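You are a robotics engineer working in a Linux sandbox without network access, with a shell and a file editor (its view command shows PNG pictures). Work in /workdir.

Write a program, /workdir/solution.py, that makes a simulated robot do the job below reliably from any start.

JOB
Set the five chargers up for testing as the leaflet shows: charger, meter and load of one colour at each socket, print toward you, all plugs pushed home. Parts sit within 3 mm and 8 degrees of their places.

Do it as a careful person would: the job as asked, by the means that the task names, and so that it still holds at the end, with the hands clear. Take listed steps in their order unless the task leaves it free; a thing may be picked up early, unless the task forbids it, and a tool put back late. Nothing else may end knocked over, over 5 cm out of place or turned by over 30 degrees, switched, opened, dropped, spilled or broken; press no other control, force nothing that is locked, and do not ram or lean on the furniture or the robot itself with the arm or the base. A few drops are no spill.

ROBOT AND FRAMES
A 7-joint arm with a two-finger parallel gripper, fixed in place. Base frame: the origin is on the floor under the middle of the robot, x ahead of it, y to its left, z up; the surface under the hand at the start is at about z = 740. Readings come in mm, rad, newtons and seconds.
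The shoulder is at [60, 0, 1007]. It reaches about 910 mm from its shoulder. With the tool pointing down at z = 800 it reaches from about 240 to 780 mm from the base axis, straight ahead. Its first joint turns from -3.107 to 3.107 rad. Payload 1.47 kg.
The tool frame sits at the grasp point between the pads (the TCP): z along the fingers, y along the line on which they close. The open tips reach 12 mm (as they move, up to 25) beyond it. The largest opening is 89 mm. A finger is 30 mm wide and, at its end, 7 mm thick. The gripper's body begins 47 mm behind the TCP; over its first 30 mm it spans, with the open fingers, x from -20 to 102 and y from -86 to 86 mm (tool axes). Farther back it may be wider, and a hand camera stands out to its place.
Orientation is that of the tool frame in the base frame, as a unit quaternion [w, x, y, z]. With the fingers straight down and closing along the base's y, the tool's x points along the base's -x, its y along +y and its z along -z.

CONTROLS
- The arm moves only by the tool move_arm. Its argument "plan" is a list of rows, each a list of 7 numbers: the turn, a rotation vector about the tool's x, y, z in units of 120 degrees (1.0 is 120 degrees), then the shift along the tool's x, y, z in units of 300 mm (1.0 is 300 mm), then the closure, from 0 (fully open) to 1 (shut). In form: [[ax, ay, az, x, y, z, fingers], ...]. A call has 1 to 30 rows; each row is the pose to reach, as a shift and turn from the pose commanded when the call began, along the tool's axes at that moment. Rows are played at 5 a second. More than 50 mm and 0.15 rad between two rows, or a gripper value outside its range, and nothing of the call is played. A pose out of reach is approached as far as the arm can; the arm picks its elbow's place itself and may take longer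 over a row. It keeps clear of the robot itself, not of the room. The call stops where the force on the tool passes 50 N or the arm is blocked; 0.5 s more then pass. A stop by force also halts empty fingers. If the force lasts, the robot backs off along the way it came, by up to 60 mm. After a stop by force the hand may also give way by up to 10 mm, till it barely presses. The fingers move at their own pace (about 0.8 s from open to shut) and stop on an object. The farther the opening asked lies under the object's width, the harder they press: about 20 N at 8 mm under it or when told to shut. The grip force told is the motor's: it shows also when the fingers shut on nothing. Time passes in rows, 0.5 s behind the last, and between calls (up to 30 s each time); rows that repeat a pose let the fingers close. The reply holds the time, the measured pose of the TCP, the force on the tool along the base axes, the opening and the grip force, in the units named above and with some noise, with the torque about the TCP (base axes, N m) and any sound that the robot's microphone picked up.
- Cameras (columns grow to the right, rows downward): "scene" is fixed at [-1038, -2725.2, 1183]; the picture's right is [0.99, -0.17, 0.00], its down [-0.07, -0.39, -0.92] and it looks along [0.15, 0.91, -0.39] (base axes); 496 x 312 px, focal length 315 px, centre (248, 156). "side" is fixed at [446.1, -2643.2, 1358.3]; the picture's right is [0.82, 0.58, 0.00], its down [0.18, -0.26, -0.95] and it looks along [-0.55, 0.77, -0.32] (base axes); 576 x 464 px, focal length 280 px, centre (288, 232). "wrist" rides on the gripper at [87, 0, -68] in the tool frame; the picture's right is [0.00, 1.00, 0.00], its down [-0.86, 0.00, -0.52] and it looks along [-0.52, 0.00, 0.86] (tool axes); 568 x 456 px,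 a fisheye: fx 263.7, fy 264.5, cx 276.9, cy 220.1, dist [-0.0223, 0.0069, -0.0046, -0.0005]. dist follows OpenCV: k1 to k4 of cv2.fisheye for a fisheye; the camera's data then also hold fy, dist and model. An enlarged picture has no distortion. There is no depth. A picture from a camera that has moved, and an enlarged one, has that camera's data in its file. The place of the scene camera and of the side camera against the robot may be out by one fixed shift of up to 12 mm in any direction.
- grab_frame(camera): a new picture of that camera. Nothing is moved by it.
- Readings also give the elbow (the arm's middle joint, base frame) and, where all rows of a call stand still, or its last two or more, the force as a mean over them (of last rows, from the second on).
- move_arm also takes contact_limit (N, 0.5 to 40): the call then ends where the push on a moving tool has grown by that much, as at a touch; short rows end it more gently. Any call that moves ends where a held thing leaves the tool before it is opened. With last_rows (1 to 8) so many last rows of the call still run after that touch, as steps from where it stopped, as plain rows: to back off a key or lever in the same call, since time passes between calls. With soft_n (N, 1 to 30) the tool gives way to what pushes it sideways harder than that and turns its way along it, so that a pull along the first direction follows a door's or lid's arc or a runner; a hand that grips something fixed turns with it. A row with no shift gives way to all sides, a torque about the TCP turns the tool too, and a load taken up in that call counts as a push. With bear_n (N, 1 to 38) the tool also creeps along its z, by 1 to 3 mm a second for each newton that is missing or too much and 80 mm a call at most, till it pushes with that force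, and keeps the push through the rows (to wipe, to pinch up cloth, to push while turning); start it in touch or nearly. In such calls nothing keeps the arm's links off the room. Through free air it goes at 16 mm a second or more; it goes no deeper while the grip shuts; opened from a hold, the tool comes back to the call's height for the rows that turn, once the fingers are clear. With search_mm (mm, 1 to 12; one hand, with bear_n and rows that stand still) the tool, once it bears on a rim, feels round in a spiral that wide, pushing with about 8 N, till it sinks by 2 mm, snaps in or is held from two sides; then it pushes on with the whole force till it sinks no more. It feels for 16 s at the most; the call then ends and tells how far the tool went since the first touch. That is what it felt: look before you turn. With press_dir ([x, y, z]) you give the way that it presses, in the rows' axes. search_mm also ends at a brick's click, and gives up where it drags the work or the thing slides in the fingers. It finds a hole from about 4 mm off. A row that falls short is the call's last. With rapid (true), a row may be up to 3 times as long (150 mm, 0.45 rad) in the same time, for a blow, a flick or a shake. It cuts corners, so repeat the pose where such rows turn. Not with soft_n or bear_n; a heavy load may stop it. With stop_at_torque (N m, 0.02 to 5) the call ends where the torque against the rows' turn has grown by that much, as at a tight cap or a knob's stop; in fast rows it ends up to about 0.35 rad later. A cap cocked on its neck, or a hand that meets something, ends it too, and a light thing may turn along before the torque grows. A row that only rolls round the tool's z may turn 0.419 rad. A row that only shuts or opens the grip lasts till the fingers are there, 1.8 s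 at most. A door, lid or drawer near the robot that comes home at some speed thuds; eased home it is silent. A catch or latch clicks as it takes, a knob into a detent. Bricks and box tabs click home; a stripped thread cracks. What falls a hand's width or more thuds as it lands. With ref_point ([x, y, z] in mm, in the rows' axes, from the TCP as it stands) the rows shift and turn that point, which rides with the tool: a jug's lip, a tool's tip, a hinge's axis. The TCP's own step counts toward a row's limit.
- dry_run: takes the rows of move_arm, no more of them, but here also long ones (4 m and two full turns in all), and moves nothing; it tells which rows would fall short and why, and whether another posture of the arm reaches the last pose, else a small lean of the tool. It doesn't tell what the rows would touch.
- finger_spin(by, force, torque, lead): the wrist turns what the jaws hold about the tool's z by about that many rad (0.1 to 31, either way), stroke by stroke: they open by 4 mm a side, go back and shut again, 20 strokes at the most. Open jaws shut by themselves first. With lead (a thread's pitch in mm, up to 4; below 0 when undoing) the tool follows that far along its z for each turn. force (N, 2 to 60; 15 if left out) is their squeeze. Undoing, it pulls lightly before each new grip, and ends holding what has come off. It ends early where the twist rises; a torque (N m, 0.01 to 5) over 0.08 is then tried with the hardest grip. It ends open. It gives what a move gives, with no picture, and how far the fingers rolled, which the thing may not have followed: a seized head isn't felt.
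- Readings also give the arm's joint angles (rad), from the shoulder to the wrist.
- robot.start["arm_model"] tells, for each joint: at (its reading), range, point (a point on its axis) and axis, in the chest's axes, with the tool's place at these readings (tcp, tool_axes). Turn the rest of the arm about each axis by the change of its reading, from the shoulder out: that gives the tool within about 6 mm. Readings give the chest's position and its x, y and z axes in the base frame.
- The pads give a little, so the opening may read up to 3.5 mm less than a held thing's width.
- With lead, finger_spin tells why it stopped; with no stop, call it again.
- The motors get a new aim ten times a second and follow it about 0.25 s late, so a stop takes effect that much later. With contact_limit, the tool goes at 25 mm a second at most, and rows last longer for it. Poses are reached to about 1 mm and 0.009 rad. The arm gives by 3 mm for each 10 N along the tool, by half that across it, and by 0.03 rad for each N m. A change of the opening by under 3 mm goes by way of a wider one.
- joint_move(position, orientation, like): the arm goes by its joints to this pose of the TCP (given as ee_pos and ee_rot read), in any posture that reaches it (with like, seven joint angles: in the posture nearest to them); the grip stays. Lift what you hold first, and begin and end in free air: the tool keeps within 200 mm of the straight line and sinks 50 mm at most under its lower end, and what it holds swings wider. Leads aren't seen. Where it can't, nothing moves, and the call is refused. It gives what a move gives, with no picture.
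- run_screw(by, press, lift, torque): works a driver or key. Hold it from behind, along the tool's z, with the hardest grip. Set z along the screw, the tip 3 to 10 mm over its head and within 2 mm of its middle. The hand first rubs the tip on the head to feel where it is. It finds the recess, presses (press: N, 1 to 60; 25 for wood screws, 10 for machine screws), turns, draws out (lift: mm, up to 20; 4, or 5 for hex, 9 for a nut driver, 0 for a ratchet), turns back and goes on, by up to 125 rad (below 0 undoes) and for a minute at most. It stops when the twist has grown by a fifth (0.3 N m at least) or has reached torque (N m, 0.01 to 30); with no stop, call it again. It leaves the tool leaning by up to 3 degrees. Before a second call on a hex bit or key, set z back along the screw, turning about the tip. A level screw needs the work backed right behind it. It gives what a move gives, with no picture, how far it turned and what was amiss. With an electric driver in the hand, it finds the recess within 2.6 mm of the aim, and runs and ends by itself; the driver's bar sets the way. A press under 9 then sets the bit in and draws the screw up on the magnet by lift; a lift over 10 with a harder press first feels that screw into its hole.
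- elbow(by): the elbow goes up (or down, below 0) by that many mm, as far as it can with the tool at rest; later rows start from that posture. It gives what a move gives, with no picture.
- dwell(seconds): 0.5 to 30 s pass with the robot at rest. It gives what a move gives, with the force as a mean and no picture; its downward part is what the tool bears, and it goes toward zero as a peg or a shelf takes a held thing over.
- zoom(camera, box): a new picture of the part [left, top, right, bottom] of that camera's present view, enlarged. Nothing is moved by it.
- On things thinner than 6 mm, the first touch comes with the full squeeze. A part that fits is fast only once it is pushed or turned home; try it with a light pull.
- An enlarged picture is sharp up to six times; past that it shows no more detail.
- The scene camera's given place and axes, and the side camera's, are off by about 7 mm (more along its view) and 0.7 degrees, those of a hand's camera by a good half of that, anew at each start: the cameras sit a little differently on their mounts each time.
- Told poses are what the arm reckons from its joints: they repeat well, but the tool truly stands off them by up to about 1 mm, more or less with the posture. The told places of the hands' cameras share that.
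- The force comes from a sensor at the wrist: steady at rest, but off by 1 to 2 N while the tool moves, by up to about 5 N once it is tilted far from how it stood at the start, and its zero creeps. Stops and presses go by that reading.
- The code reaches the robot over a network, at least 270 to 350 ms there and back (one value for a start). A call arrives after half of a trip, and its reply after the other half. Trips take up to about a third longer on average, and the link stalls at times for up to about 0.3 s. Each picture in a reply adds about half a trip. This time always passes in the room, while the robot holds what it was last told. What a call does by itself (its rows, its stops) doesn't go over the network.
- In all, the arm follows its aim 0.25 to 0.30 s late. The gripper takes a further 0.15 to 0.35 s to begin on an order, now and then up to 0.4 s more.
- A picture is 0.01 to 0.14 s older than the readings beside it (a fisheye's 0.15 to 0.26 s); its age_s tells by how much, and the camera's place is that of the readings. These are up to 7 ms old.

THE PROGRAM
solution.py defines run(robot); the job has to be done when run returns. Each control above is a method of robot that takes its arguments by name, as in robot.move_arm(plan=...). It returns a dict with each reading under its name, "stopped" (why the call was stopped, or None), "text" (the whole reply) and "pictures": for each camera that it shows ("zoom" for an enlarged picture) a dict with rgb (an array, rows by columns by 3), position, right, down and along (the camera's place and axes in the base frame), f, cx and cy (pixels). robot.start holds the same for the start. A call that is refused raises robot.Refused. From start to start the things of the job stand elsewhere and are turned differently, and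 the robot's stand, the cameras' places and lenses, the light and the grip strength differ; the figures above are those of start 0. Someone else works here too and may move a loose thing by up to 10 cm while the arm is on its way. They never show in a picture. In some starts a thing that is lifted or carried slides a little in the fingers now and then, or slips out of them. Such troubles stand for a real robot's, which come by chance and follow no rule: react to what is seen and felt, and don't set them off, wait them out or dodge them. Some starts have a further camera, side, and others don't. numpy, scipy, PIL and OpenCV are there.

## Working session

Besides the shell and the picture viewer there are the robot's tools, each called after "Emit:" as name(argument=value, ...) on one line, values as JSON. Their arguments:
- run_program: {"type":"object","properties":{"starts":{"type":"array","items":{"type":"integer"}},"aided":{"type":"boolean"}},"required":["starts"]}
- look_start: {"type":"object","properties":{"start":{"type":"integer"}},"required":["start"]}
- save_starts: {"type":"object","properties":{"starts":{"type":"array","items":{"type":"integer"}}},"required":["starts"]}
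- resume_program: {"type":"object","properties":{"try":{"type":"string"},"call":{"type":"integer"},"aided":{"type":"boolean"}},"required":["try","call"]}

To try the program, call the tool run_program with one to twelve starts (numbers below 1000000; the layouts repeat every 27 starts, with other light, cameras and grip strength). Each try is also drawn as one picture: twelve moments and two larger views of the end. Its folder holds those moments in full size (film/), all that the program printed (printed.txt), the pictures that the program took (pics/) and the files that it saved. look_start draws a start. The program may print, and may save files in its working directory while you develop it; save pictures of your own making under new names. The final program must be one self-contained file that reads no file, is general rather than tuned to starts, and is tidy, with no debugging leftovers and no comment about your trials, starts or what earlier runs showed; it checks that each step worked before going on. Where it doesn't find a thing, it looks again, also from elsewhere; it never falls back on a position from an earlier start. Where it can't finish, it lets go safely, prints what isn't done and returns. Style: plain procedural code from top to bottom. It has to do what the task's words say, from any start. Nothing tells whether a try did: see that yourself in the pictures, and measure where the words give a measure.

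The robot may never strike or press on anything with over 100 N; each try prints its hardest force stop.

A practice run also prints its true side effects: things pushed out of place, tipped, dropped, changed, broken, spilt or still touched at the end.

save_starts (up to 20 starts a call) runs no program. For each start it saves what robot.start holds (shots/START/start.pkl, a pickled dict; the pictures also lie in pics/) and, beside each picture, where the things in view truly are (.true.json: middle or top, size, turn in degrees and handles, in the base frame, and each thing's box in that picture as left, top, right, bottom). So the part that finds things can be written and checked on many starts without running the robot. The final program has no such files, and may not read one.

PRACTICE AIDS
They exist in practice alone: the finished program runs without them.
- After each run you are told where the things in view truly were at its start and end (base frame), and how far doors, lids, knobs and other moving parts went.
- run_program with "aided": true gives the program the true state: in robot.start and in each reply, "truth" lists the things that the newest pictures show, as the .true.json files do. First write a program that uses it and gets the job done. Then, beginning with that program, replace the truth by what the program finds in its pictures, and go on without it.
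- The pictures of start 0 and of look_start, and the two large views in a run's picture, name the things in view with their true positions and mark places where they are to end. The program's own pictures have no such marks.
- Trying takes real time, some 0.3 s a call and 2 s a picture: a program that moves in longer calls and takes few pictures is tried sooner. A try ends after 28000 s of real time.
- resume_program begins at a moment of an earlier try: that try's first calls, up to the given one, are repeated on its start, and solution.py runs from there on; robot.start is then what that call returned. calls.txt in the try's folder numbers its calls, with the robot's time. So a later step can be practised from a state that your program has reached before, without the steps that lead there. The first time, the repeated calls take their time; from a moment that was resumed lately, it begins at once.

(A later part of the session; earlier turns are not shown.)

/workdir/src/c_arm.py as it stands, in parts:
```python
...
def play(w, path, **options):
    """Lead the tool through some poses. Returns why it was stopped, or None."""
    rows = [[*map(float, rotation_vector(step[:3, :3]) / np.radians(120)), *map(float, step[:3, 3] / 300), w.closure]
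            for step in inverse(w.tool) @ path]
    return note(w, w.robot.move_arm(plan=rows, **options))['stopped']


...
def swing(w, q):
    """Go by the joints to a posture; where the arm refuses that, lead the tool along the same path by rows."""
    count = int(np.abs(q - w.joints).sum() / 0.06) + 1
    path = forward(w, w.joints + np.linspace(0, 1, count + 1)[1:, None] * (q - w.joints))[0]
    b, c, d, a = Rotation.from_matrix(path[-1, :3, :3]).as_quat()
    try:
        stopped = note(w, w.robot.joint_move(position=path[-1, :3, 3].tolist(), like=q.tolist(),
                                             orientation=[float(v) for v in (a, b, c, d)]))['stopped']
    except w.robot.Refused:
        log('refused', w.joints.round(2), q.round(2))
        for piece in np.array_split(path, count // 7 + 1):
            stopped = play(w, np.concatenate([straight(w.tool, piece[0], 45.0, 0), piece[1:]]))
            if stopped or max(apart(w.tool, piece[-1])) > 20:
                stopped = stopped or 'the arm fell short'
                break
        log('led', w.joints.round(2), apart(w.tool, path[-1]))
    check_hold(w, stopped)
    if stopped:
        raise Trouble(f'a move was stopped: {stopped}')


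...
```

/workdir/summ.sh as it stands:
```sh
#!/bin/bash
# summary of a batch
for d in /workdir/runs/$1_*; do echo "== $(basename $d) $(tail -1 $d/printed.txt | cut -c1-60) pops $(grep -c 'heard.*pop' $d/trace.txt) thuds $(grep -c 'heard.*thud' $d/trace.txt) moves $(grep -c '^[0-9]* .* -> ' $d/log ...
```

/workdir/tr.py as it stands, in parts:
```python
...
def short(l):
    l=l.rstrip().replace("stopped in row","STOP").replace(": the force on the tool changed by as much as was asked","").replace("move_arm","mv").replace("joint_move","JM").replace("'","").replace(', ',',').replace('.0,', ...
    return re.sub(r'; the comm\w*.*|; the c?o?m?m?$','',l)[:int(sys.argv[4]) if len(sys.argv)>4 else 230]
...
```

```bash
cd /workdir; ./summ.sh 029; grep -h "pressed" runs/029_start3/log.txt | head -30; for s in 2 3 4 7 15 19 20 24; do echo $s snaps $(grep -o "heard.*" runs/029_start$s/trace.txt | grep -o snap | wc -l) pops $(grep -o "heard.*" runs/029_start$s/trace.txt | grep -o pop | wc -l); done
```

```text
== 029_start15 real 2508 cpu 122 MB 349 pops 1 thuds 0 moves 20 searches 1 refused 0
nothing at [-212.   52.   11.] None
  fastened yellow 1 True
PRINT All five stacks are set up.
== 029_start19 real 2307 cpu 69 MB 342 pops 0 thuds 0 moves 18 searches 0 refused 3
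PRINT All five stacks are set up.
== 029_start2 real 2375 cpu 170 MB 351 pops 1 thuds 0 moves 28 searches 1 refused 1
nothing at [-153.   66.   32.] (np.float64(0.5724892077816757), 'white', 'meter')
  fastened red 1 True
PRINT Setback: there is no clear way to the yellow load.
PRINT Setback: there is no clear way to the yellow load.
PRINT Setback: there is no clear way to the yellow load.
PRINT Setback: there is no clear way to the yellow load.
PRINT Setback: there is no clear way to the yellow load.
PRINT Setback: there is no clear way to the yellow load.
PRINT Setback: there is no clear way to the yellow load.
PRINT Setback: there is no clear way to the yellow load.
PRINT Setback: there is no clear way to the yellow load.
PRINT Setback: there is no clear way to the yellow load.
ABORT setbacks
== 029_start20 real 2595 cpu 132 MB 341 pops 2 thuds 0 moves 22 searches 4 refused 1
PRINT Setback: the plug of the green load did not go in.
PRINT Setback: the plug of the green load did not go in.
  fastened green 1 True
PRINT Setback: the yellow load is not where it was.
PRINT Setback: the yellow load slipped out of the fingers.
PRINT Setback: there is no clear way to the yellow load.
  fastened yellow 1 True
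PRINT All five stacks are set up.
== 029_start24 real 2671 cpu 77 MB 342 pops 0 thuds 0 moves 20 searches 0 refused 5
PRINT All five stacks are set up.
== 029_start3 real 2357 cpu 125 MB 343 pops 0 thuds 0 moves 19 searches 0 refused 2
PRINT Setback: the red charger slipped out of the fingers.
PRINT All five stacks are set up.
== 029_start4 real 2255 cpu 74 MB 341 pops 0 thuds 0 moves 18 searches 0 refused 1
PRINT All five stacks are set up.
== 029_start7 real 2361 cpu 149 MB 358 pops 0 thuds 0 moves 19 searches 1 refused 1
nothing at [-44. -63.  37.] (np.float64(0.5700933460658468), 'white', 'charger')
PRINT All five stacks are set up.
  pressed 4.0 0 [1.3 0.2 4.3] [-0.3  0.5  0.9]
  pressed 18.0 1 [ 3.1 -0.4 -0.1] [-1.6  1.7 13.9]
  pressed 4.0 0 [ 1.9 -0.5  4.6] [-0.4  0.   0.9]
  pressed 18.0 0 [ 5.1 -1.2  3.3] [-2.   1.1 18. ]
  pressed 27.0 1 [ 2.6 -0.8 -0.9] [-2.7  0.6 26.8]
  pressed 4.0 0 [1.5 0.  4.3] [-0.5  0.3  0.5]
  pressed 18.0 0 [1.9 0.  3. ] [-1.9  0.2 15.9]
  pressed 27.0 1 [ 1.7 -0.2 -1. ] [-1.5 -0.1 26.5]
  pressed 4.0 0 [ 1.8 -0.4  4.6] [-0.6 -0.1  0.6]
  pressed 18.0 0 [ 4.2 -0.7  3.2] [-2.   0.5 17.6]
  pressed 27.0 1 [ 1.7 -0.5 -1. ] [-3.2  0.4 26.8]
  pressed 4.0 0 [ 1.9 -0.3  4.7] [-0.4  0.4  0.9]
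  pressed 18.0 1 [ 3.6 -2.   0.1] [-3.1  0.6 16.4]
  pressed 3.0 1 [-0.1 -0.5  0.9] [ 0.   0.3 -0.1]
  pressed 3.0 1 [ 0.1 -0.3  0.7] [ 0.1  0.1 -0.2]
  pressed 3.0 1 [-0.4 -0.2 -0.3] [-0.4 -0.2  0.5]
  pressed 3.0 1 [0.3 0.2 0.3] [ 0.   0.3 -0.1]
  pressed 3.0 1 [ 0.1  0.4 -0.2] [ 0.   0.2 -0.5]
2 snaps 15 pops 1
3 snaps 15 pops 0
4 snaps 15 pops 0
7 snaps 15 pops 0
15 snaps 16 pops 1
19 snaps 15 pops 0
20 snaps 17 pops 2
24 snaps 15 pops 0
```

```bash
cd /workdir && cat > ctx.sh <<'EOF'
#!/bin/bash
# ctx.sh RUN PATTERN BEFORE AFTER [WIDTH]
grep -B$3 -A$4 -m${6:-1} "$2" /workdir/runs/$1/trace.txt | grep -v " zoom \| dwell \|grab_frame" | python3 -c "
import sys,re
for l in sys.stdin:
    l=l.rstrip().replace('move_arm','mv').replace('joint_move','JM').replace(\"'\",'').replace(', ',',').replace('.0,',',').replace('.0]',']').replace('.0)',')').replace('contact_limit','cl')
    l=re.sub(r'stopped in row (\d+): the force on the tool changed by as much as was aske',r'STOP\1',l)
    l=re.sub(r'\] \[(-?[01][.,]?\d*,?){4}\] ','] ',l)
    print(l[:${5:-170}])
"
EOF
chmod +x ctx.sh; ./ctx.sh 029_start3 "slipped" 12 22; echo; ./ctx.sh 029_start20 "plug of the green load did" 28 75
```

```text
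344 660.3 JM {like: [0.33,0.08,-0.02,2.32,-0,0.73,0.17]} [479.2,137.1,846.7] [0.283,0.082,0.033,2.323,-0.005,0.731,0.178] [0,0.2,0.5] 60.1
#   second look 0.99 116 0.3 0.8 ink 1.0
348 664.4 mv {cl: 5,rows: 4,to: [1.2,0.1,15.5,0.32]} [480.9,136.7,830.9]  [0,0.3,0.5] 60.1
349 667.4 mv {cl: 5,rows: 5,to: [-0.2,-0.3,44.3,0.32]} [480,136.8,786.9]  [-0.5,0.3,-0.3] 60.1
350 669.6 mv {rows: 4,to: [0,0,0,1]} [480.1,136.7,787.1]  [-0.3,0.3,0] 46.0
#   gripped 46.0 26 [-0.3  0.3  0. ]
351 671.9 mv {cl: 12,rows: 4,to: [-0.3,0.3,-25,1]} [480.1,136.4,812.3]  [0.1,0.2,-0.4] 46.0
      TRUE red wall charger (479,146,760,-172,90) -> (479,146,785,-172,90)
352 674.1 mv {rows: 5,to: [-0.4,0.3,-35,1]} [479.5,136.2,846.9]  [0.3,0.2,0.2] 0.0 stopped in row 5: the held thing left the tool; the commanded pose is
      TRUE red wall charger (479,146,785,-172,90) -> (486,149,760,-147,90)
# PRINT Setback: the red charger slipped out of the fingers.
353 675.7 mv {rows: 4,to: [-0.3,0.3,-30,1]} [479.6,136.4,877.3]  [-0.1,0.1,0.1] 0.0
354 678.5 mv {rows: 4,to: [0,0,0,0]} [479.6,136.4,877.2]  [0,-0.1,-0.3] 88.9
355 680.6 JM {like: [0.46,-0.31,0.01,2.47,-0.09,0.69,-0.63]} [449.5,187.7,962.8] [0.459,-0.312,0.012,2.471,-0.094,0.688,-0.63] 88.9
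358 685.7 JM {like: [-0.11,-0.58,-0.05,2.8,0.98,0.89,-2.44]} [399.5,70.8,943.8] [-0.105,-0.583,-0.052,2.806,0.983,0.88,-2.44] [-0.2,-0.7,-0.3] 88.9
361 689.6 JM {like: [-0.24,-0.08,-0.03,2.34,0.91,1.1,-1.52]} [492.8,33.5,944.1] [-0.201,-0.086,-0.065,2.344,0.908,1.094,-1.517] 88.9
364 694.6 JM {like: [1.47,-0.42,-1.19,2.53,-0.64,0.67,-2.67]} [453.9,120.4,874.9] [1.463,-0.401,-1.18,2.534,-0.62,0.665,-2.686] [-0.3,-0.5,-0.4] 88.9
368 699.2 JM {like: [0.5,0.43,-0,1.73,-0.2,1.34,-1.79]} [506.4,193.2,870.7] [0.483,0.431,0.019,1.731,-0.208,1.34,-1.78] 88.9
372 705.9 JM {like: [0,0.12,0.11,2.17,0.22,0.89,1.25]} [514.9,87.6,875.2] [0.087,0.122,0.028,2.175,0.241,0.895,1.236] 88.9
# found red charger 0.87 3 ([-11,256,20],z,[0.54,-0.84,0],print,[-0,-0,1])
# 707 red charger -> goal cost 4.8 36.0 50.0 [30,60]

      TRUE green test load (789,-74,872,51,0) -> (554,230,960,-45,1)
646 1177.8 mv {cl: 5,rows: 5,to: [5.1,-0.2,31.5,1]} [554.3,230.3,954.2]  [0.5,-0.4,1] 28.1
      TRUE green test load (554,230,960,-45,1) -> (553,229,928,-45,1)
      TRUE yellow wall charger (599,183,804,-45,0) -> (599,184,804,-45,0)
      TRUE yellow usb meter (599,183,856,-44,0) -> (599,184,856,-44,0)
#   in hand 0.94 [ 0.13 -0.07 -0.69] [0.6 0.  0. ]
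649 1180.4 mv {cl: 5,rows: 3,to: [3,-0.1,14,1]} [554.5,230.7,940.5]  [0.6,-0.5,1] 28.1
      TRUE green test load (553,229,928,-45,1) -> (553,229,914,-44,1)
650 1181.8 mv {cl: 5,rows: 3,to: [0.3,0,0.6,1]} [554.6,230.6,939.2]  [0.5,-0.6,1] 28.1
      TRUE green test load (553,229,914,-44,1) -> (553,229,913,-45,1)
651 1183.2 mv {cl: 5,rows: 3,to: [0,-0.1,-0.7,1]} [554,231.6,940.6]  [0.5,-0.6,1.1] 28.1
      TRUE green test load (553,229,913,-45,1) -> (553,230,914,-45,1)
652 1184.9 mv {cl: 7,rows: 6,to: [1.8,-0,9.6,1]} [555.4,232,936.7]  [0.3,-1,2.1] 28.1 STOP5
      TRUE green wall charger (553,229,804,-45,0) -> (554,229,804,-45,0)
      TRUE green usb meter (553,229,856,-45,0) -> (554,229,856,-45,0)
      TRUE green test load (553,230,914,-45,1) -> (554,231,910,-45,1)
#   lowered [-0.3  1.5  9.8] [ 0.3 -1.   2.1] True idle [ 0.5 -0.6  1.1]
653 1202.3 mv {bear_n: 11.1,search_mm: 3,rows: 9,to: [0,0,0,1]} [557.1,230.8,936.5]  [-0.4,0.9,8.2] 28.1
      TRUE yellow wall charger (599,184,804,-45,0) -> (599,184,803,-45,0)
      TRUE green usb meter (554,229,856,-45,0) -> (554,228,856,-45,1)
      TRUE green test load (554,231,910,-45,1) -> (556,230,910,-45,1)
#   searched 0 [1.6 2.2 9.6]
654 1204.9 mv {bear_n: 2.6,soft_n: 2.7810249675906653,rows: 9,to: [0,0,0,1]} [557.4,228.9,936.8]  [0.6,-0.4,1.8] 28.1
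      TRUE yellow wall charger (599,184,803,-45,0) -> (599,184,804,-45,0)
      TRUE green test load (556,230,910,-45,1) -> (556,228,910,-45,1)
#   in hand 0.93 [ 0.12  0.15 -0.3 ] [0.7 0.  0. ]
# PRINT Setback: the plug of the green load did not go in.
657 1207.3 mv {rows: 4,to: [-5.4,0.1,-29.5,1]} [557.4,228.8,966.1]  [0.5,-0.5,1.1] 28.1
      TRUE green test load (556,228,910,-45,1) -> (556,228,940,-45,1)
658 1208.5 JM {like: [0.5,0.41,-0.05,1.42,-0.04,1.49,-0.33]} [554.8,231.7,987] [0.497,0.41,-0.042,1.417,-0.045,1.494,-0.321] [0.3,-0.6,0.8] 28.1
      TRUE green test load (556,228,940,-45,1) -> (554,230,961,-45,0)
659 1210.9 mv {cl: 5,rows: 5,to: [5.5,0.4,31.5,1]} [555,230.4,955.1]  [0.5,-0.5,0.9] 28.1
      TRUE green test load (554,230,961,-45,0) -> (554,229,929,-45,0)
#   in hand 0.94 [ 0.14 -0.51 -0.14] [-0.5  0.   0. ]
#   second look 0.83 91 0.7 1.4 ink 0.9
665 1215.7 mv {cl: 5,rows: 4,to: [3.2,-0.6,14.7,1]} [554.6,231.6,939.9]  [0.3,-0.6,0.9] 28.1
      TRUE green test load (554,229,929,-45,0) -> (553,230,914,-44,0)
666 1217.1 mv {cl: 5,rows: 3,to: [-0.2,0.6,-0.2,1]} [555.1,230.3,940]  [0.4,-0.5,0.9] 28.1
      TRUE green test load (553,230,914,-44,0) -> (554,229,914,-45,1)
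667 1218.5 mv {cl: 5,rows: 3,to: [0.3,-0.7,-0.2,1]} [554.5,231.5,940.8]  [0.5,-0.4,0.8] 28.1
      TRUE green test load (554,229,914,-45,1) -> (553,230,915,-45,0)
668 1220.3 mv {cl: 7,rows: 6,to: [1.8,-0,9.5,1]} [555.4,232.3,936.8]  [0,-0.8,2.4] 28.1 STOP5
      TRUE green usb meter (554,228,856,-45,1) -> (554,229,856,-45,1)
      TRUE green test load (553,230,915,-45,0) -> (554,231,910,-45,0)
#   lowered [-0.5  1.   9.7] [ 0.  -0.8  2.4] True idle [ 0.5 -0.4  0.8]
669 1237.7 mv {bear_n: 10.8,search_mm: 3,rows: 9,to: [0,0,0,1]} [557.2,231.9,936.6]  [-0.6,1,8.4] 28.1
      TRUE yellow wall charger (599,184,804,-45,0) -> (599,184,803,-45,0)
      TRUE green usb meter (554,229,856,-45,1) -> (554,228,856,-45,1)
      TRUE green test load (554,231,910,-45,0) -> (556,231,910,-45,1)
      TRUE yellow test load (613,8,761,-27,90) -> (610,8,755,-21,91)
      TRUE grey test board (469,235,754,-45,0) -> (469,236,754,-45,0)
#   searched 0 [1.  2.4 9.4]
670 1240.3 mv {bear_n: 2.3,soft_n: 2.6403124237432847,rows: 9,to: [0,0,0,1]} [557,229.5,936.6]  [0.2,-0.3,1.9] 28.1
      TRUE green test load (556,231,910,-45,1) -> (556,228,910,-45,0)
#   in hand 0.95 [ 0.12  0.26 -0.09] [0.6 0.  0. ]
# PRINT Setback: the plug of the green load did not go in.
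673 1242.7 mv {rows: 4,to: [-5.5,0,-29.5,1]} [557.2,229.5,966.3]  [0.2,-0.4,1] 28.1
      TRUE green test load (556,228,910,-45,0) -> (556,228,940,-45,0)
674 1243.9 JM {like: [0.5,0.41,-0.05,1.42,-0.04,1.5,-0.33]} [555.3,231.2,987.4] [0.475,0.412,-0.016,1.412,-0.054,1.501,-0.318] [0.3,-0.2,0.9] 28.1
      TRUE green test load (556,228,940,-45,0) -> (554,230,961,-45,0)
675 1246.3 mv {cl: 5,rows: 5,to: [5.9,-0.2,31.7,1]} [554.9,231,955.1]  [0.3,-0.5,1] 28.1
      TRUE green test load (554,230,961,-45,0) -> (554,230,929,-45,0)
#   in hand 0.95 [ 0.12 -0.17 -0.04] [-0.1  0.   0. ]
#   second look 0.96 91 0.7 1.1 ink 0.9
681 1251.1 mv {cl: 5,rows: 3,to: [3,-0.1,14.5,1]} [555.1,231.2,940.4]  [0.6,-0.4,1.1] 28.1
      TRUE green test load (554,230,929,-45,0) -> (554,230,914,-45,0)
682 1252.9 mv {cl: 7,rows: 6,to: [1.8,-0,9,1]} [555.3,231.7,936.8]  [-0.1,-0.7,2.3] 28.1 STOP5
      TRUE green usb meter (554,228,856,-45,1) -> (554,229,856,-45,1)
      TRUE green test load (554,230,914,-45,0) -> (554,230,910,-45,0)
#   lowered [-0.3  0.4  9.6] [-0.1 -0.7  2.3] True idle [ 0.6 -0.4  1.1]
683 1255.8 mv {bear_n: 11.1,search_mm: 3,rows: 9,to: [0,0,0,1]} [555.9,232.1,926.5]  [0.4,-0.6,1.1] 28.1 stopped in row 9: it sank and bears again,or is held from two sid
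      TRUE green usb meter (554,229,856,-45,1) -> (554,230,856,-45,1)
      TRUE green test load (554,230,910,-45,0) -> (554,230,900,-45,1)
#   searched 1 [-0.   0.8 -0.7]
684 1257.7 mv {rows: 4,to: [0,0,0,0.53]} [556,232,926.5]  [0.3,-0.4,1.4] 42.1
685 1261.3 mv {cl: 5,rows: 6,to: [-0,0,-60,0.53]} [564.6,240.5,985.4]  [0.3,-0.4,1.1] 42.1
686 1263.3 mv {rows: 4,to: [0,0,0,0.68]} [564.6,240.6,985.4]  [0.3,-0.4,1.1] 28.1
687 1266.2 JM {like: [0.52,0.24,-0.09,1.71,0.02,1.2,-1.94]} [553.4,228.7,979.5] [0.461,0.239,-0.028,1.705,0.005,1.196,-1.93] [0.2,-0.6,0.4] 28.1
688 1269.8 mv {cl: 5,rows: 7,to: [0.7,-0.1,60,0.68]} [552.1,229,919.9]  [0.2,-0.4,0.5] 28.1
689 1271.2 mv {cl: 5,rows: 3,to: [-0.5,0.6,0.4,0.68]} [553,229.7,919]  [0.3,-0.4,0.5] 28.1
690 1272.5 mv {cl: 5,rows: 3,to: [-0.4,-0.5,-0.5,0.68]} [553.2,229,920.2]  [0.3,-0.3,0.5] 28.1
691 1275.0 mv {cl: 5,rows: 5,to: [0,-0.3,30.7,0.68]} [552.5,229,889.4]  [0.2,-0.5,0.6] 28.1
692 1276.3 mv {cl: 5,rows: 3,to: [-0.2,0.3,-0.1,0.68]} [553.4,229.4,889.4]  [0.1,-0.5,0.4] 28.1
693 1277.7 mv {cl: 5,rows: 3,to: [0.1,-0.6,-0.1,0.68]} [552.3,228.6,889.4]  [0.3,-0.4,0.4] 28.1
694 1279.9 mv {rows: 4,to: [0,0,0,1]} [552.4,228.8,889.6]  [0.8,0.1,0.9] 14.0  heard: snap
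      TRUE green wall charger (554,229,804,-45,0) -> (553,229,804,-45,0)
      TRUE green usb meter (554,230,856,-45,1) -> (553,229,856,-44,0)
      TRUE green test load (554,230,900,-45,1) -> (553,229,901,-44,0)
695 1282.1 mv {rows: 4,to: [0,0,0,0.68]} [552.5,228.8,889.6]  [0.2,-0.4,0.4] 28.4
696 1286.8 mv {cl: 5,rows: 8,to: [-0.9,0.6,-89.9,0.68]} [553.2,228.5,979.3]  [0.3,-0.6,0.3] 28.4
#   fastened green 1 True
# 1287 blue load -> goal cost 0.1 28.0 42.0 [0,0]
697 1289.2 mv {rows: 4,to: [0,0,0,0.53]} [553.2,228.4,979.1]  [0.2,-0.5,0.3] 42.4
698 1292.0 JM {like: [-0.33,0.32,0.06,1.67,-0.02,1.15,-1.9]} [602,-152.4,950.4] [-0.325,0.328,0.059,1.669,-0.023,1.15,-1.906] [0.2,-0.2,0.5] 42.4
699 1294.0 JM {like: [-0.31,0.44,0.04,1.81,-0.02,0.9,-1.9]} [602.3,-153.2,851.7] [-0.325,0.436,0.058,1.805,-0.033,0.902,-1.892] [0.4,-0.4,0.4] 42.4
```

```bash
cd /workdir && ls && wc -l src/*.py && cat build.sh && cat src/a_geom.py src/b_models.py
```

```text
__pycache__
base.py
build.sh
ctx.sh
dev.py
ds.py
exp_head.py
jm.pkl
lay.py
mont.py
pics
runs
sheet.py
shots
sol.py
solution.py
src
start0
stub.py
stub_old.py
summ.sh
t1.py
t10.py
t11.py
t12.py
t13.py
t14.py
t15.py
t16.py
t17.py
t18.py
t19.py
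t2.py
t20.py
t21.py
t22.py
t23.py
t24.py
t25.py
t26.py
t3.py
t4.py
t5.py
t6.py
t7.py
t8.py
t9.py
tr.py
truth_list.py
v
  144 src/a_geom.py
  124 src/b_models.py
  272 src/c_arm.py
  191 src/d_cam.py
  239 src/e_see.py
  194 src/f_find.py
  197 src/g_plan.py
  294 src/h_act.py
  129 src/z_main.py
 1784 total
#!/bin/bash
cd /workdir; cat src/*.py > sol.py
import functools
import itertools
from types import SimpleNamespace

import cv2
import numpy as np
from scipy import ndimage
from scipy.optimize import least_squares, linear_sum_assignment
from scipy.spatial.transform import Rotation

# ---------------------------------------------------------------- poses and boxes

X, Y, Z = np.eye(3)
SIGNS = np.array(list(itertools.product((-1.0, 1.0), repeat=3)))


class Trouble(Exception):
    """A step did not work; the text tells what was seen or felt."""


def log(*words):
    print(*words)


def dot(a, b):
    return (a * b).sum(-1)


def unit(v):
    return v / (np.linalg.norm(v, axis=-1, keepdims=True) + 1e-12)


def spin(axis, angle):
    """Rotation matrices about unit axes by angles in rad."""
    K, angle = np.cross(np.eye(3), axis[..., None, :]), np.asarray(angle)[..., None, None]
    return np.eye(3) + np.sin(angle) * K + (1 - np.cos(angle)) * (K @ K)


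def turn(axis, degrees):
    return spin(axis, np.radians(degrees))


def pose(position=(0, 0, 0), rotation=np.eye(3)):
    position, rotation = np.asarray(position, float), np.asarray(rotation, float)
    T = np.zeros(np.broadcast_shapes(position.shape[:-1], rotation.shape[:-2]) + (4, 4))
    T[..., :3, :3], T[..., :3, 3], T[..., 3, 3] = rotation, position, 1
    return T


def inverse(T):
    R = np.swapaxes(T[..., :3, :3], -1, -2)
    return pose(-(R @ T[..., :3, 3:])[..., 0], R)


def apply(T, points):
    return np.asarray(points, float) @ np.swapaxes(T[..., :3, :3], -1, -2) + (
        T[:3, 3] if T.ndim == 2 else T[..., None, :3, 3])


def shifted(T, by):
    return pose(by) @ T


def raised(T, height):
    return shifted(T, np.multiply.outer(height, Z))


def nudge(step):
    """The pose made of a shift (mm) and a rotation vector (rad)."""
    step = np.asarray(step, float)
    return pose(step[..., :3], Rotation.from_rotvec(step[..., 3:]).as_matrix())


def rotation_vector(R):
    return Rotation.from_matrix(R).as_rotvec()


def apart(A, B):
    """Distance (mm) and angle (degrees) between two poses."""
    angle = np.linalg.norm(rotation_vector(A[:3, :3].T @ B[:3, :3]))
    return np.linalg.norm(A[:3, 3] - B[:3, 3]), np.degrees(angle)


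def boxes(*spans):
    """A set of boxes, as (poses, half sizes), from spans (x0, x1, y0, y1, z0, z1)."""
    spans = np.array(spans, float).reshape(-1, 3, 2)
    return pose(spans.mean(2)), np.abs(spans[..., 1] - spans[..., 0]) / 2


def placed(T, shape):
    return T @ shape[0], shape[1]


def joined(*shapes):
    return np.concatenate([s[0] for s in shapes]), np.concatenate([s[1] for s in shapes])


def corners(shape):
    return (np.einsum('bij,bkj->bki', shape[0][:, :3, :3], SIGNS * shape[1][:, None])
            + shape[0][:, None, :3, 3]).reshape(-1, 3)


def point_gaps(points, shape):
    """Distance from each point to each box."""
    local = np.einsum('...bi,bij->...bj', points[..., None, :] - shape[0][:, :3, 3], shape[0][:, :3, :3])
    return np.linalg.norm(np.maximum(np.abs(local) - shape[1], 0), axis=-1)


def clearance(poses, shape, room, enough=30.0):
    """The least gap (below 0: overlap) between the room and the shape at each pose, by separating axes."""
    poses = poses.reshape(-1, 4, 4)
    gaps = np.full(len(poses), float(enough))
    for offset, a in zip(*shape):
        mine = poses @ offset
        n, m = np.nonzero(point_gaps(mine[:, :3, 3], room) < np.linalg.norm(a) + enough)
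        if not len(n):
            continue
        back = np.swapaxes(mine[n, :3, :3], 1, 2)
        R, b = back @ room[0][m, :3, :3], room[1][m]
        t = (back @ (room[0][m, :3, 3] - mine[n, :3, 3])[..., None])[..., 0]
        Q = np.abs(R)
        gap = np.maximum((np.abs(t) - a - (Q @ b[..., None])[..., 0]).max(1),
                         (np.abs((t[:, None] @ R)[:, 0]) - b - a @ Q).max(1))
        for i, j in itertools.product(range(3), repeat=2):
            i1, i2, j1, j2 = (i + 1) % 3, (i + 2) % 3, (j + 1) % 3, (j + 2) % 3
            length = np.sqrt(np.maximum(1 - Q[:, i, j] ** 2, 1e-9))
            along = (np.abs(t[:, i2] * R[:, i1, j] - t[:, i1] * R[:, i2, j]) - a[i1] * Q[:, i2, j]
                     - a[i2] * Q[:, i1, j] - b[:, j1] * Q[:, i, j2] - b[:, j2] * Q[:, i, j1]) / length
            gap = np.maximum(gap, np.where(length > 0.03, along, -np.inf))
        np.minimum.at(gaps, n, gap)
    return gaps


def hidden(eye, points, shape, slack=0.6):
    """Which points have one of the boxes between them and the eye."""
    if not len(shape[0]):
        return np.zeros(len(points), bool)
    R, centre = shape[0][:, :3, :3], shape[0][:, :3, 3]
    start = np.einsum('bi,bij->bj', eye - centre, R)
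    way = np.einsum('ni,bij->nbj', points - eye, R) + 1e-9
    low, high = (-shape[1] - start) / way, (shape[1] - start) / way
    enter, leave = np.minimum(low, high).max(2), np.minimum(np.maximum(low, high).min(2), 1)
    return ((leave - np.maximum(enter, 0)) * np.linalg.norm(points - eye, axis=1)[:, None] > slack).any(1)


# ---------------------------------------------------------------- the equipment
# Fixture frame: origin on the table under the middle socket, x away from the robot, y to the left.
# Part frame: origin where the plug leaves the body, z away from the plug, x across, the print toward -y.

COLOURS = ('red', 'green', 'blue', 'yellow', 'white')
STRIP_TOP = 50.0
RING_RADIUS = 20.0
SOCKETS = 64.0 * np.array([2, 1, 0, -1, -2])
HOLDERS = {'charger': [(-150, 235), (-150, 365), (-65, 235), (-65, 365), (15, 300)],
           'meter': [(-150, y) for y in (130, 65, 0, -65, -130)],
           'load': [(-150, -235), (-150, -360), (-65, -235), (-65, -360), (15, -300)]}
HOLDER_SIZE = {'charger': (17, 25, 29), 'meter': (13, 19, 22), 'load': (13, 19, 22)}
BOARD_TOP = 8.0
BOARD = boxes((-215, 105, -400, 400, 0, BOARD_TOP))
STRIP = boxes((-32, 32, -168, 168, 8, STRIP_TOP), (-42, 42, -180, 180, 8, 13))
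BLOCKS = boxes(*[(x - a, x + a, y - b, y + b, BOARD_TOP, top)
                 for kind, (a, b, top) in HOLDER_SIZE.items() for x, y in HOLDERS[kind]])
TABLE = boxes((-1500, 1500, -1500, 1500, -100, 0))
MAST = boxes((-130, -80, 130, 180, 700, 1480), (-150, -10, 100, 270, 1450, 1620))
LEAFLET_ROOM = 12.0
FACING = turn(Z, -90)
MAINS_PUSHES = (4.0, 18.0, 27.0, 32.0, 38.0)
USB_PUSHES = (3.0, 4.5, 6.0, 8.0, 12.0, 18.0)
PAINT, METAL, SCREEN = range(3)


def line(start, end, normal_a, normal_b, radius=0.0, side=0.0):
    """Samples along an edge: point, direction, the normals of its two faces, its rounding, its side."""
    start, end = np.array(start, float), np.array(end, float)
    count = max(1, round(np.linalg.norm(end - start) / 2.5))
    return [[*(start + (end - start) * (i + 0.5) / count), *unit(end - start), *normal_a, *normal_b, radius, side]
            for i in range(count)]


def box_lines(span, radius=0.0):
    limits, lines = np.reshape(span, (3, 2)) + [radius, -radius], []
    for axis, a, b in itertools.product(range(3), (0, 1), (0, 1)):
        i, j = (axis + 1) % 3, (axis + 2) % 3
        ends = np.zeros((2, 3))
        ends[:, axis], ends[:, i], ends[:, j] = limits[axis], limits[i, a], limits[j, b]
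        lines += line(*ends, (2 * a - 1) * np.eye(3)[i], (2 * b - 1) * np.eye(3)[j], radius)
    return lines


def outline(points, normal):
    return sum((line(a, b, normal, normal) for a, b in zip(points, [*points[1:], points[0]])), [])


def port_lines(height):
    return outline([(-6.4, -2.8, height), (6.4, -2.8, height), (6.4, 2.8, height), (-6.4, 2.8, height)], Z)


def box_patches(span, finish, without=()):
    """Samples over a box's faces: point, normal times area, finish."""
    limits, patches = np.reshape(span, (3, 2)), []
    for axis, end in itertools.product(range(3), (0, 1)):
        if (axis, end) in without:
            continue
        counts = np.maximum(2, np.rint((limits[:, 1] - limits[:, 0]) / 6)).astype(int)
        ticks = [low + (high - low) * (np.arange(n) + 0.5) / n for (low, high), n in zip(limits, counts)]
        ticks[axis], cell = [limits[axis, end]], (limits[:, 1] - limits[:, 0]) / counts
        area = (2 * end - 1) * np.eye(3)[axis] * np.prod(cell) / cell[axis]
        patches += [[*point, *area, finish] for point in itertools.product(*ticks)]
    return patches


def charger_model():
    body = (-18, 18, -12, 12, 0, 46)
    pins = sum((line((x, 0, -16.5), (x, 0, 0), -Z, -Z, 2.0, side) for x in (-9.5, 9.5) for side in (-1, 1)), [])
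    return SimpleNamespace(height=46.0, plug=19.0, pushes=MAINS_PUSHES, label=(-12, 12, 6, 30),
                           body=boxes(body), solid=boxes(body, (-11.5, 11.5, -2.8, 2.8, -19, 0)), opaque=boxes(body),
                           lines=np.array(box_lines(body, 0.5) + port_lines(46) + pins),
                           patches=np.array(box_patches(body, PAINT)))


def meter_model():
    body, plug = (-12, 12, -7, 7, 0, 50), (-6, 6, -2.25, 2.25, -10, 0)
    screen = outline([(-9.5, -7, 3.8), (9.5, -7, 3.8), (9.5, -7, 35.9), (-9.5, -7, 35.9)], -Y)
    patches = np.array(box_patches(body, PAINT))
    patches[(patches[:, 4] < 0) & (patches[:, 2] < 37), 6] = SCREEN
    return SimpleNamespace(height=50.0, plug=10.0, pushes=USB_PUSHES, label=(-8, 8, 5, 34),
                           body=boxes(body), solid=boxes(body, plug), opaque=boxes(body, plug), patches=patches,
                           lines=np.array(box_lines(body, 0.5) + port_lines(50) + screen + box_lines(plug)))


def load_model():
    collar, sink, plug = (-15, 15, -7, 7, 0, 14), (-14, 14, -6.5, 6.5, 14, 38), (-6, 6, -2.25, 2.25, -10, 0)
    fins = [(x - 0.75, x + 0.75, -6.5, 6.5, 14, 38) for x in np.linspace(-13.25, 13.25, 7)]
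    core = (-13.25, 13.25, -2, 2, 14, 38)
    lines = np.array(sum((box_lines(fin) for fin in fins), []))
    lines = lines[(lines[:, 2] > 14.1) & ((np.abs(lines[:, 1]) > 2.2) | (np.abs(lines[:, 0]) > 13.9))]
    lines = lines[(np.abs(lines[:, 0]) > 13.9) | (lines[:, 2] > 37.9) | (np.abs(lines[:, 2] % 7.2 - 4) < 1.2)]
    spine = [line((x - 1, y, 38), (x + 1, y, 38), Z, Z)[0] for x in np.linspace(-11.04, 11.04, 6) for y in (-2, 2)]
    return SimpleNamespace(height=38.0, plug=10.0, pushes=USB_PUSHES, label=(-12, 12, 4, 8),
                           body=boxes(collar, sink), solid=boxes(collar, sink, plug),
                           opaque=boxes(collar, core, plug, *fins),
                           lines=np.array([*box_lines(collar, 0.8), *lines, *spine, *box_lines(plug)]),
                           patches=np.array(box_patches(collar, PAINT, [(2, 1)]) + box_patches(sink, METAL, [(2, 0)])))


KINDS = {'charger': charger_model(), 'meter': meter_model(), 'load': load_model()}


def name(part):
    return f'{part.colour} {part.kind}'


def loose_shapes(w, without=None):
    """The boxes of all parts whose places are known, but for the one in the hand."""
    return [placed(part.pose, KINDS[part.kind].solid) for part in w.parts.values()
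            if part.pose is not None and part is not without and part is not w.held]


def obstacles(w, without=None):
    if w.fixture is None:
        return joined(placed(pose([0, 0, w.table + 100]), TABLE), MAST)
    fixed = placed(w.fixture, joined(TABLE, BOARD, STRIP, BLOCKS, w.leaflet))
    return joined(fixed, MAST, *loose_shapes(w, without))


def leaflet_shape(foot, half_width):
    """The leaning leaflet as a slab, from the pose of the middle of its lower edge."""
    return placed(foot @ pose(rotation=turn(Y, 26)), boxes((0, 100, -half_width, half_width, -60, 315)))
```

```bash
cd /workdir && cat src/c_arm.py
```

```text
# ---------------------------------------------------------------- the arm

FULL_OPENING = 88.8
TIGHTEST_ELBOW = 2.85
STRAIGHT_WRIST = 0.25
JOINT_STIFFNESS = np.array([1.5, 1.5, 1.0, 1.0, 1.0, 0.8, 0.8]) * 1e6
CLUTTER_HEIGHT = 62.0
ELBOW_ROOM = 25.0
TOOL_DOWN = np.diag([-1.0, 1.0, -1.0])
EYE = np.array([87.0, 0.0, -68.0])
GAZE = unit(np.array([-0.5173, 0.0, 0.8558]))
MOUNT = pose(EYE, np.column_stack([Y, np.cross(GAZE, Y), GAZE]))
PALM = boxes((-25, 25, -51, 51, -85, -46), (-36, 36, -51, 51, -150, -85), (-57, -33, -18, 18, -120, -77),
             (-42, 42, -52, 42, -290, -150))
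CAMERA = boxes((74, 110, -17, 17, -102, -64), (30, 80, -8, 8, -130, -88))


def fingertip(opening):
    """How far the tips reach beyond the TCP; the fingers swing on an arc."""
    return -34.5 + np.sqrt(59.6 ** 2 - (opening / 2 - 7.0) ** 2)


def fingers(opening):
    tip, side = fingertip(opening), opening / 2
    spans = [(16, 0, 7, -39, 0), (9, 7, 14, -48, -8), (14, 3, 19, -62, -38), (8, 14, 30, -72, -44),
             (8, 28, 45, -95, -58)]
    return boxes(*[(-x, x, s * (side + y0), s * (side + y1), tip + z0, tip + z1)
                   for x, y0, y1, z0, z1 in spans for s in (-1, 1)])


def hand(opening):
    return joined(fingers(opening), PALM, CAMERA)


def forward(w, q):
    """Tool poses, joint points and joint axes at joint angles q (n by 7)."""
    T, points, axes = pose(np.tile(w.chest, (len(q), 1))), [], []
    for point, axis, angle in zip(w.arm['point'], unit(w.arm['axis']), (q - w.arm['at']).T):
        points.append(T[:, :3, :3] @ point + T[:, :3, 3])
        axes.append(T[:, :3, :3] @ axis)
        R = spin(axis, angle)
        T = T @ pose(point - R @ point, R)
    return T @ pose(w.arm['tcp'], w.arm['tool_axes'].T), np.stack(points, 1), np.stack(axes, 1)


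def angle_about(axis, a, b):
    return np.arctan2(dot(axis, np.cross(a, b)), dot(a, b) - dot(a, axis) * dot(b, axis))


def angles_giving(axis, a, b, value):
    """The two turns of a about the axis after which its product with b has the value (nan if none)."""
    fixed = dot(a, axis) * dot(b, axis)
    cosine = (value - fixed) / (np.hypot(dot(a, b) - fixed, dot(axis, np.cross(a, b))) + 1e-12)
    spread = np.arccos(np.where(np.abs(cosine) <= 1, cosine, np.nan))
    return angle_about(axis, a, b) + np.stack([spread, -spread])


def postures(w, tool):
    """All joint angles that reach a tool pose, in closed form for a sweep of the last joint."""
    p, k, (low, high) = w.arm['point'], unit(w.arm['axis']), w.arm['range'].T
    whole = shifted(tool, -w.chest) @ inverse(pose(w.arm['tcp'], w.arm['tool_axes'].T))
    q7 = np.linspace(low[6], high[6], 160) - w.arm['at'][6]
    undo = spin(k[6], -q7)
    R6, reach = whole[:3, :3] @ undo, apply(whole, undo @ (p[5] - p[6]) + p[6]) - p[0]
    fore, upper = p[5] - p[3], p[0] - p[3]
    q4 = angles_giving(k[3], fore, upper, (fore @ fore + upper @ upper - dot(reach, reach)) / 2)[1]
    R4, out = spin(k[3], q4), unit(reach)
    folded = unit(R4 @ fore - upper)
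    R3 = spin(unit(np.cross(folded, out)), np.arccos(np.clip(dot(folded, out), -1, 1)))
    R3 = spin(out, angles_giving(out, R3 @ R4 @ k[4], R6 @ k[5], k[4] @ k[5])) @ R3
    q2 = angles_giving(k[1], k[2], k[0], R3 @ k[2] @ k[0])
    q1 = angle_about(k[0], spin(k[1], q2) @ k[2], R3 @ k[2])
    q3 = angle_about(k[2], k[1], spin(k[1], -q2) @ spin(k[0], -q1) @ R3 @ k[1])
    rest = np.swapaxes(R3 @ R4, -1, -2) @ R6
    q5 = angle_about(k[4], k[5], rest @ k[5])
    q6 = angle_about(k[5], k[4], spin(k[4], -q5) @ rest @ k[4])
    q = np.stack(np.broadcast_arrays(q1, q2, q3, q4, q5, q6, q7), -1).reshape(-1, 7) + w.arm['at']
    q = (q + np.pi) % (2 * np.pi) - np.pi
    return q[((q > low + 0.08) & (q < high - 0.08)).all(1) & (q[:, 3] < TIGHTEST_ELBOW)]


def best_posture(w, tools, room):
    """Joint angles for the first of some tool poses, from which the others follow by small changes; or None."""
    tools = tools.reshape(-1, 4, 4)
    q = postures(w, tools[0])
    if not len(q):
        return None
    points = forward(w, q)[1]
    swivel = angle_about(unit(points[:, 5] - w.shoulder), Z, points[:, 3] - w.shoulder)
    margin = np.minimum(q - w.arm['range'][:, 0], w.arm['range'][:, 1] - q)
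    cost = (swivel ** 2 + 8 * (np.maximum(0.45 - margin, 0) ** 2).sum(1) + 0.08 * np.abs(q[:, [2, 4]]).sum(1)
            + 0.04 * np.abs(q - w.joints).sum(1) + 0.8 * (q[:, 5] < STRAIGHT_WRIST))
    order = np.argsort(cost)
    q = q[order[np.abs(swivel[order]) < 1.4][:60]]
    q = first = q[links_clear(w, q, room)] if len(q) else q
    for tool in tools[1:]:
        others = postures(w, tool)
        if not len(others) or not len(q):
            return None
        change = np.abs(q[:, None] - others).max(2)
        q = others[change.argmin(1)]
        good = (change.min(1) < 0.7) & links_clear(w, q, room)
        q, first = q[good], first[good]
    return first[0] if len(first) else None


def links_clear(w, q, room):
    """Whether the arm keeps off the room, and the hand off the arm, at joint angles q."""
    T, points, axes = forward(w, q)
    elbow, wrist = points[:, 3], points[:, 5]
    bend = wrist - 343 * axes[:, 4]
    share = np.linspace(0, 1, 6)[:, None, None]
    upper = np.swapaxes(w.shoulder + share * (elbow - w.shoulder), 0, 1)
    fore = np.swapaxes(bend + share * (wrist - bend), 0, 1)
    base = np.broadcast_to(w.shoulder - np.outer([80, 160, 240], Z), (len(q), 3, 3))
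    off_room = point_gaps(np.concatenate([upper[:, 3:], fore], 1), room).min((1, 2)) > 68
    body = apply(inverse(T), np.concatenate([base, upper, fore[:, :4]], 1))
    off_hand = point_gaps(body, hand(FULL_OPENING)).min((1, 2)) > 58
    folded = np.linalg.norm(wrist[:, None] - np.concatenate([base, upper[:, :2]], 1), axis=2).min(1) < 135
    return off_room & off_hand & ~folded


def pushing_way(w):
    """The direction in which the springy arm has to be sent so that it presses straight down."""
    tool, points, axes = forward(w, w.joints[None])
    levers = np.cross(axes[0], tool[0, :3, 3] - points[0])
    return -unit((levers.T / JOINT_STIFFNESS) @ levers[:, 2] + 0.2 * Z)


def note(w, reply):
    """Keep the readings of a reply, count the plugs that snapped in, and note the socket at which any popped out."""
    a, b, c, d = reply['ee_rot']
    w.tool = pose(reply['ee_pos'], Rotation.from_quat([b, c, d, a]).as_matrix())
    w.joints, w.force = np.array(reply['joint angles']), np.array(reply['force'])
    w.opening, w.squeeze, w.reply = reply['width'], reply['gripper_force'], reply
    sounds = reply['text'].partition('heard')[2].partition('\n')[0]
    w.snaps += sounds.count('snap')
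    if 'pop' in sounds and w.sockets:
        across = apply(inverse(w.fixture), w.tool[:3, 3])[1]
        w.popped[min(w.sockets, key=lambda colour: abs(w.sockets[colour] - across))] += sounds.count('pop')
    return reply


def play(w, path, **options):
    """Lead the tool through some poses. Returns why it was stopped, or None."""
    rows = [[*map(float, rotation_vector(step[:3, :3]) / np.radians(120)), *map(float, step[:3, 3] / 300), w.closure]
            for step in inverse(w.tool) @ path]
    return note(w, w.robot.move_arm(plan=rows, **options))['stopped']


def straight(start, target, pace=15.0, rest=2):
    """The poses along a straight line, a pace (mm) apart, with the last one repeated."""
    step = inverse(start) @ target
    step = np.r_[step[:3, 3], rotation_vector(step[:3, :3])]
    count = int(np.clip(np.ceil(max(np.linalg.norm(step[:3]) / pace, np.linalg.norm(step[3:]) / 0.1)), 1, 30 - rest))
    return start @ nudge(np.outer(np.minimum(np.arange(1, count + rest + 1) / count, 1), step))


def check_hold(w, stopped):
    if w.held and (w.opening < w.width - 4 or 'left the tool' in (stopped or '')):
        raise Trouble(f'the {name(w.held)} slipped out of the fingers')


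def move(w, target, pace=15.0, rest=2, **options):
    """Move the tool along a straight line. Returns why it was stopped, or None."""
    stopped = play(w, straight(w.tool, target, pace, rest), **options)
    check_hold(w, stopped)
    return stopped


def reach(w, target, within):
    """Move the tool to a pose in free air, stopping at any touch, and correct what it falls short by."""
    for _ in range(3):
        stopped = move(w, target, contact_limit=5.0)
        distance, angle = apart(w.tool, target)
        if stopped:
            raise Trouble(f'a move was stopped: {stopped}')
        if distance < within and angle < within:
            return
    if distance > within + 2 or angle > within + 2:
        raise Trouble(f'the arm fell short by {distance:.0f} mm and {angle:.0f} degrees')


def set_opening(w, opening):
    w.closure = float(np.clip(1 - opening / FULL_OPENING, 0, 1))
    move(w, w.tool, rest=3)


def backed(tool, distance):
    return tool @ pose([0, 0, -distance])


def carried_shape(w):
    shape = hand(max(w.opening, 0))
    return joined(shape, placed(w.grip, KINDS[w.held.kind].solid)) if w.held else shape


def gaps_at(w, q, room):
    return clearance(forward(w, q.reshape(-1, 7))[0], carried_shape(w), room)


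def swing_is_clear(w, start, end, room, margin):
    """Whether a swing of the joints keeps the hand off the room, and near the straight line as the arm demands."""
    q = start + np.linspace(0, 1, int(np.abs(end - start).max() / 0.03) + 3)[:, None] * (end - start)
    path = forward(w, q)[0][:, :3, 3]
    bulge = np.linalg.norm(np.cross(path - path[0], unit(path[-1] - path[0])), axis=1).max()
    return (bulge < 170 and path[:, 2].min() > min(path[0, 2], path[-1, 2]) - 40
            and gaps_at(w, q, room).min() > margin and links_clear(w, q[1:-1], obstacles(w)).all())


def swing(w, q):
    """Go by the joints to a posture; where the arm refuses that, lead the tool along the same path by rows."""
    count = int(np.abs(q - w.joints).sum() / 0.06) + 1
    path = forward(w, w.joints + np.linspace(0, 1, count + 1)[1:, None] * (q - w.joints))[0]
    b, c, d, a = Rotation.from_matrix(path[-1, :3, :3]).as_quat()
    try:
        stopped = note(w, w.robot.joint_move(position=path[-1, :3, 3].tolist(), like=q.tolist(),
                                             orientation=[float(v) for v in (a, b, c, d)]))['stopped']
    except w.robot.Refused:
        log('refused', w.joints.round(2), q.round(2))
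        for piece in np.array_split(path, count // 7 + 1):
            stopped = play(w, np.concatenate([straight(w.tool, piece[0], 45.0, 0), piece[1:]]))
            if stopped or max(apart(w.tool, piece[-1])) > 20:
                stopped = stopped or 'the arm fell short'
                break
        log('led', w.joints.round(2), apart(w.tool, path[-1]))
    check_hold(w, stopped)
    if stopped:
        raise Trouble(f'a move was stopped: {stopped}')


def open_air(w):
    """The room, with a layer over the table for the things that may be lying there unseen."""
    return joined(obstacles(w), placed(pose([0, 0, w.table + CLUTTER_HEIGHT]), TABLE))


def ways_up(w, q):
    """The postures in the open air to which the arm can rise from q: straight up, or drawn in over the robot."""
    tool, points, _ = forward(w, q[None])
    ups = [q]
    for height in (50.0, 100.0, 160.0):
        others = postures(w, raised(tool[0], height))
        ups += [others[np.abs(others - q).max(1).argmin()]] if len(others) else []
    wrist = points[0, 5] - w.shoulder
    high = np.array([np.arctan2(wrist[1], wrist[0]), -0.3, 0.0, 1.85, 0.0, 1.55, q[6]])
    ups += [q + 0.4 * (high - q), high]
    margin = min(10, gaps_at(w, q, obstacles(w))[0] - 2)
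    return [up for up in ups if gaps_at(w, up, open_air(w))[0] > ELBOW_ROOM + 1
            and (up is q or swing_is_clear(w, q, up, obstacles(w), margin))]


def route(w, q):
    """The lowest clear way to a posture, as a list of postures to swing to; or None."""
    room, ups, downs = open_air(w), ways_up(w, w.joints), ways_up(w, q)
    if not ups:
        raise Trouble('the hand is hemmed in')
    for a, b in sorted(itertools.product(range(len(ups)), range(len(downs))), key=lambda pair: (max(pair), sum(pair))):
        up, down = ups[a], downs[b]
        for pieces in (1, 2, 4):
            stops = [up + (down - up) * i / pieces for i in range(pieces + 1)]
            if all(swing_is_clear(w, p, r, room, ELBOW_ROOM) for p, r in zip(stops, stops[1:])):
                return stops[up is w.joints:] + [q] * (down is not q)
    return None


def travel(w, q):
    """Bring the arm to a posture through the open air. Tells whether there was a way."""
    stops = None if q is None else route(w, q)
    for stop in stops or []:
        swing(w, stop)
    return stops is not None
```

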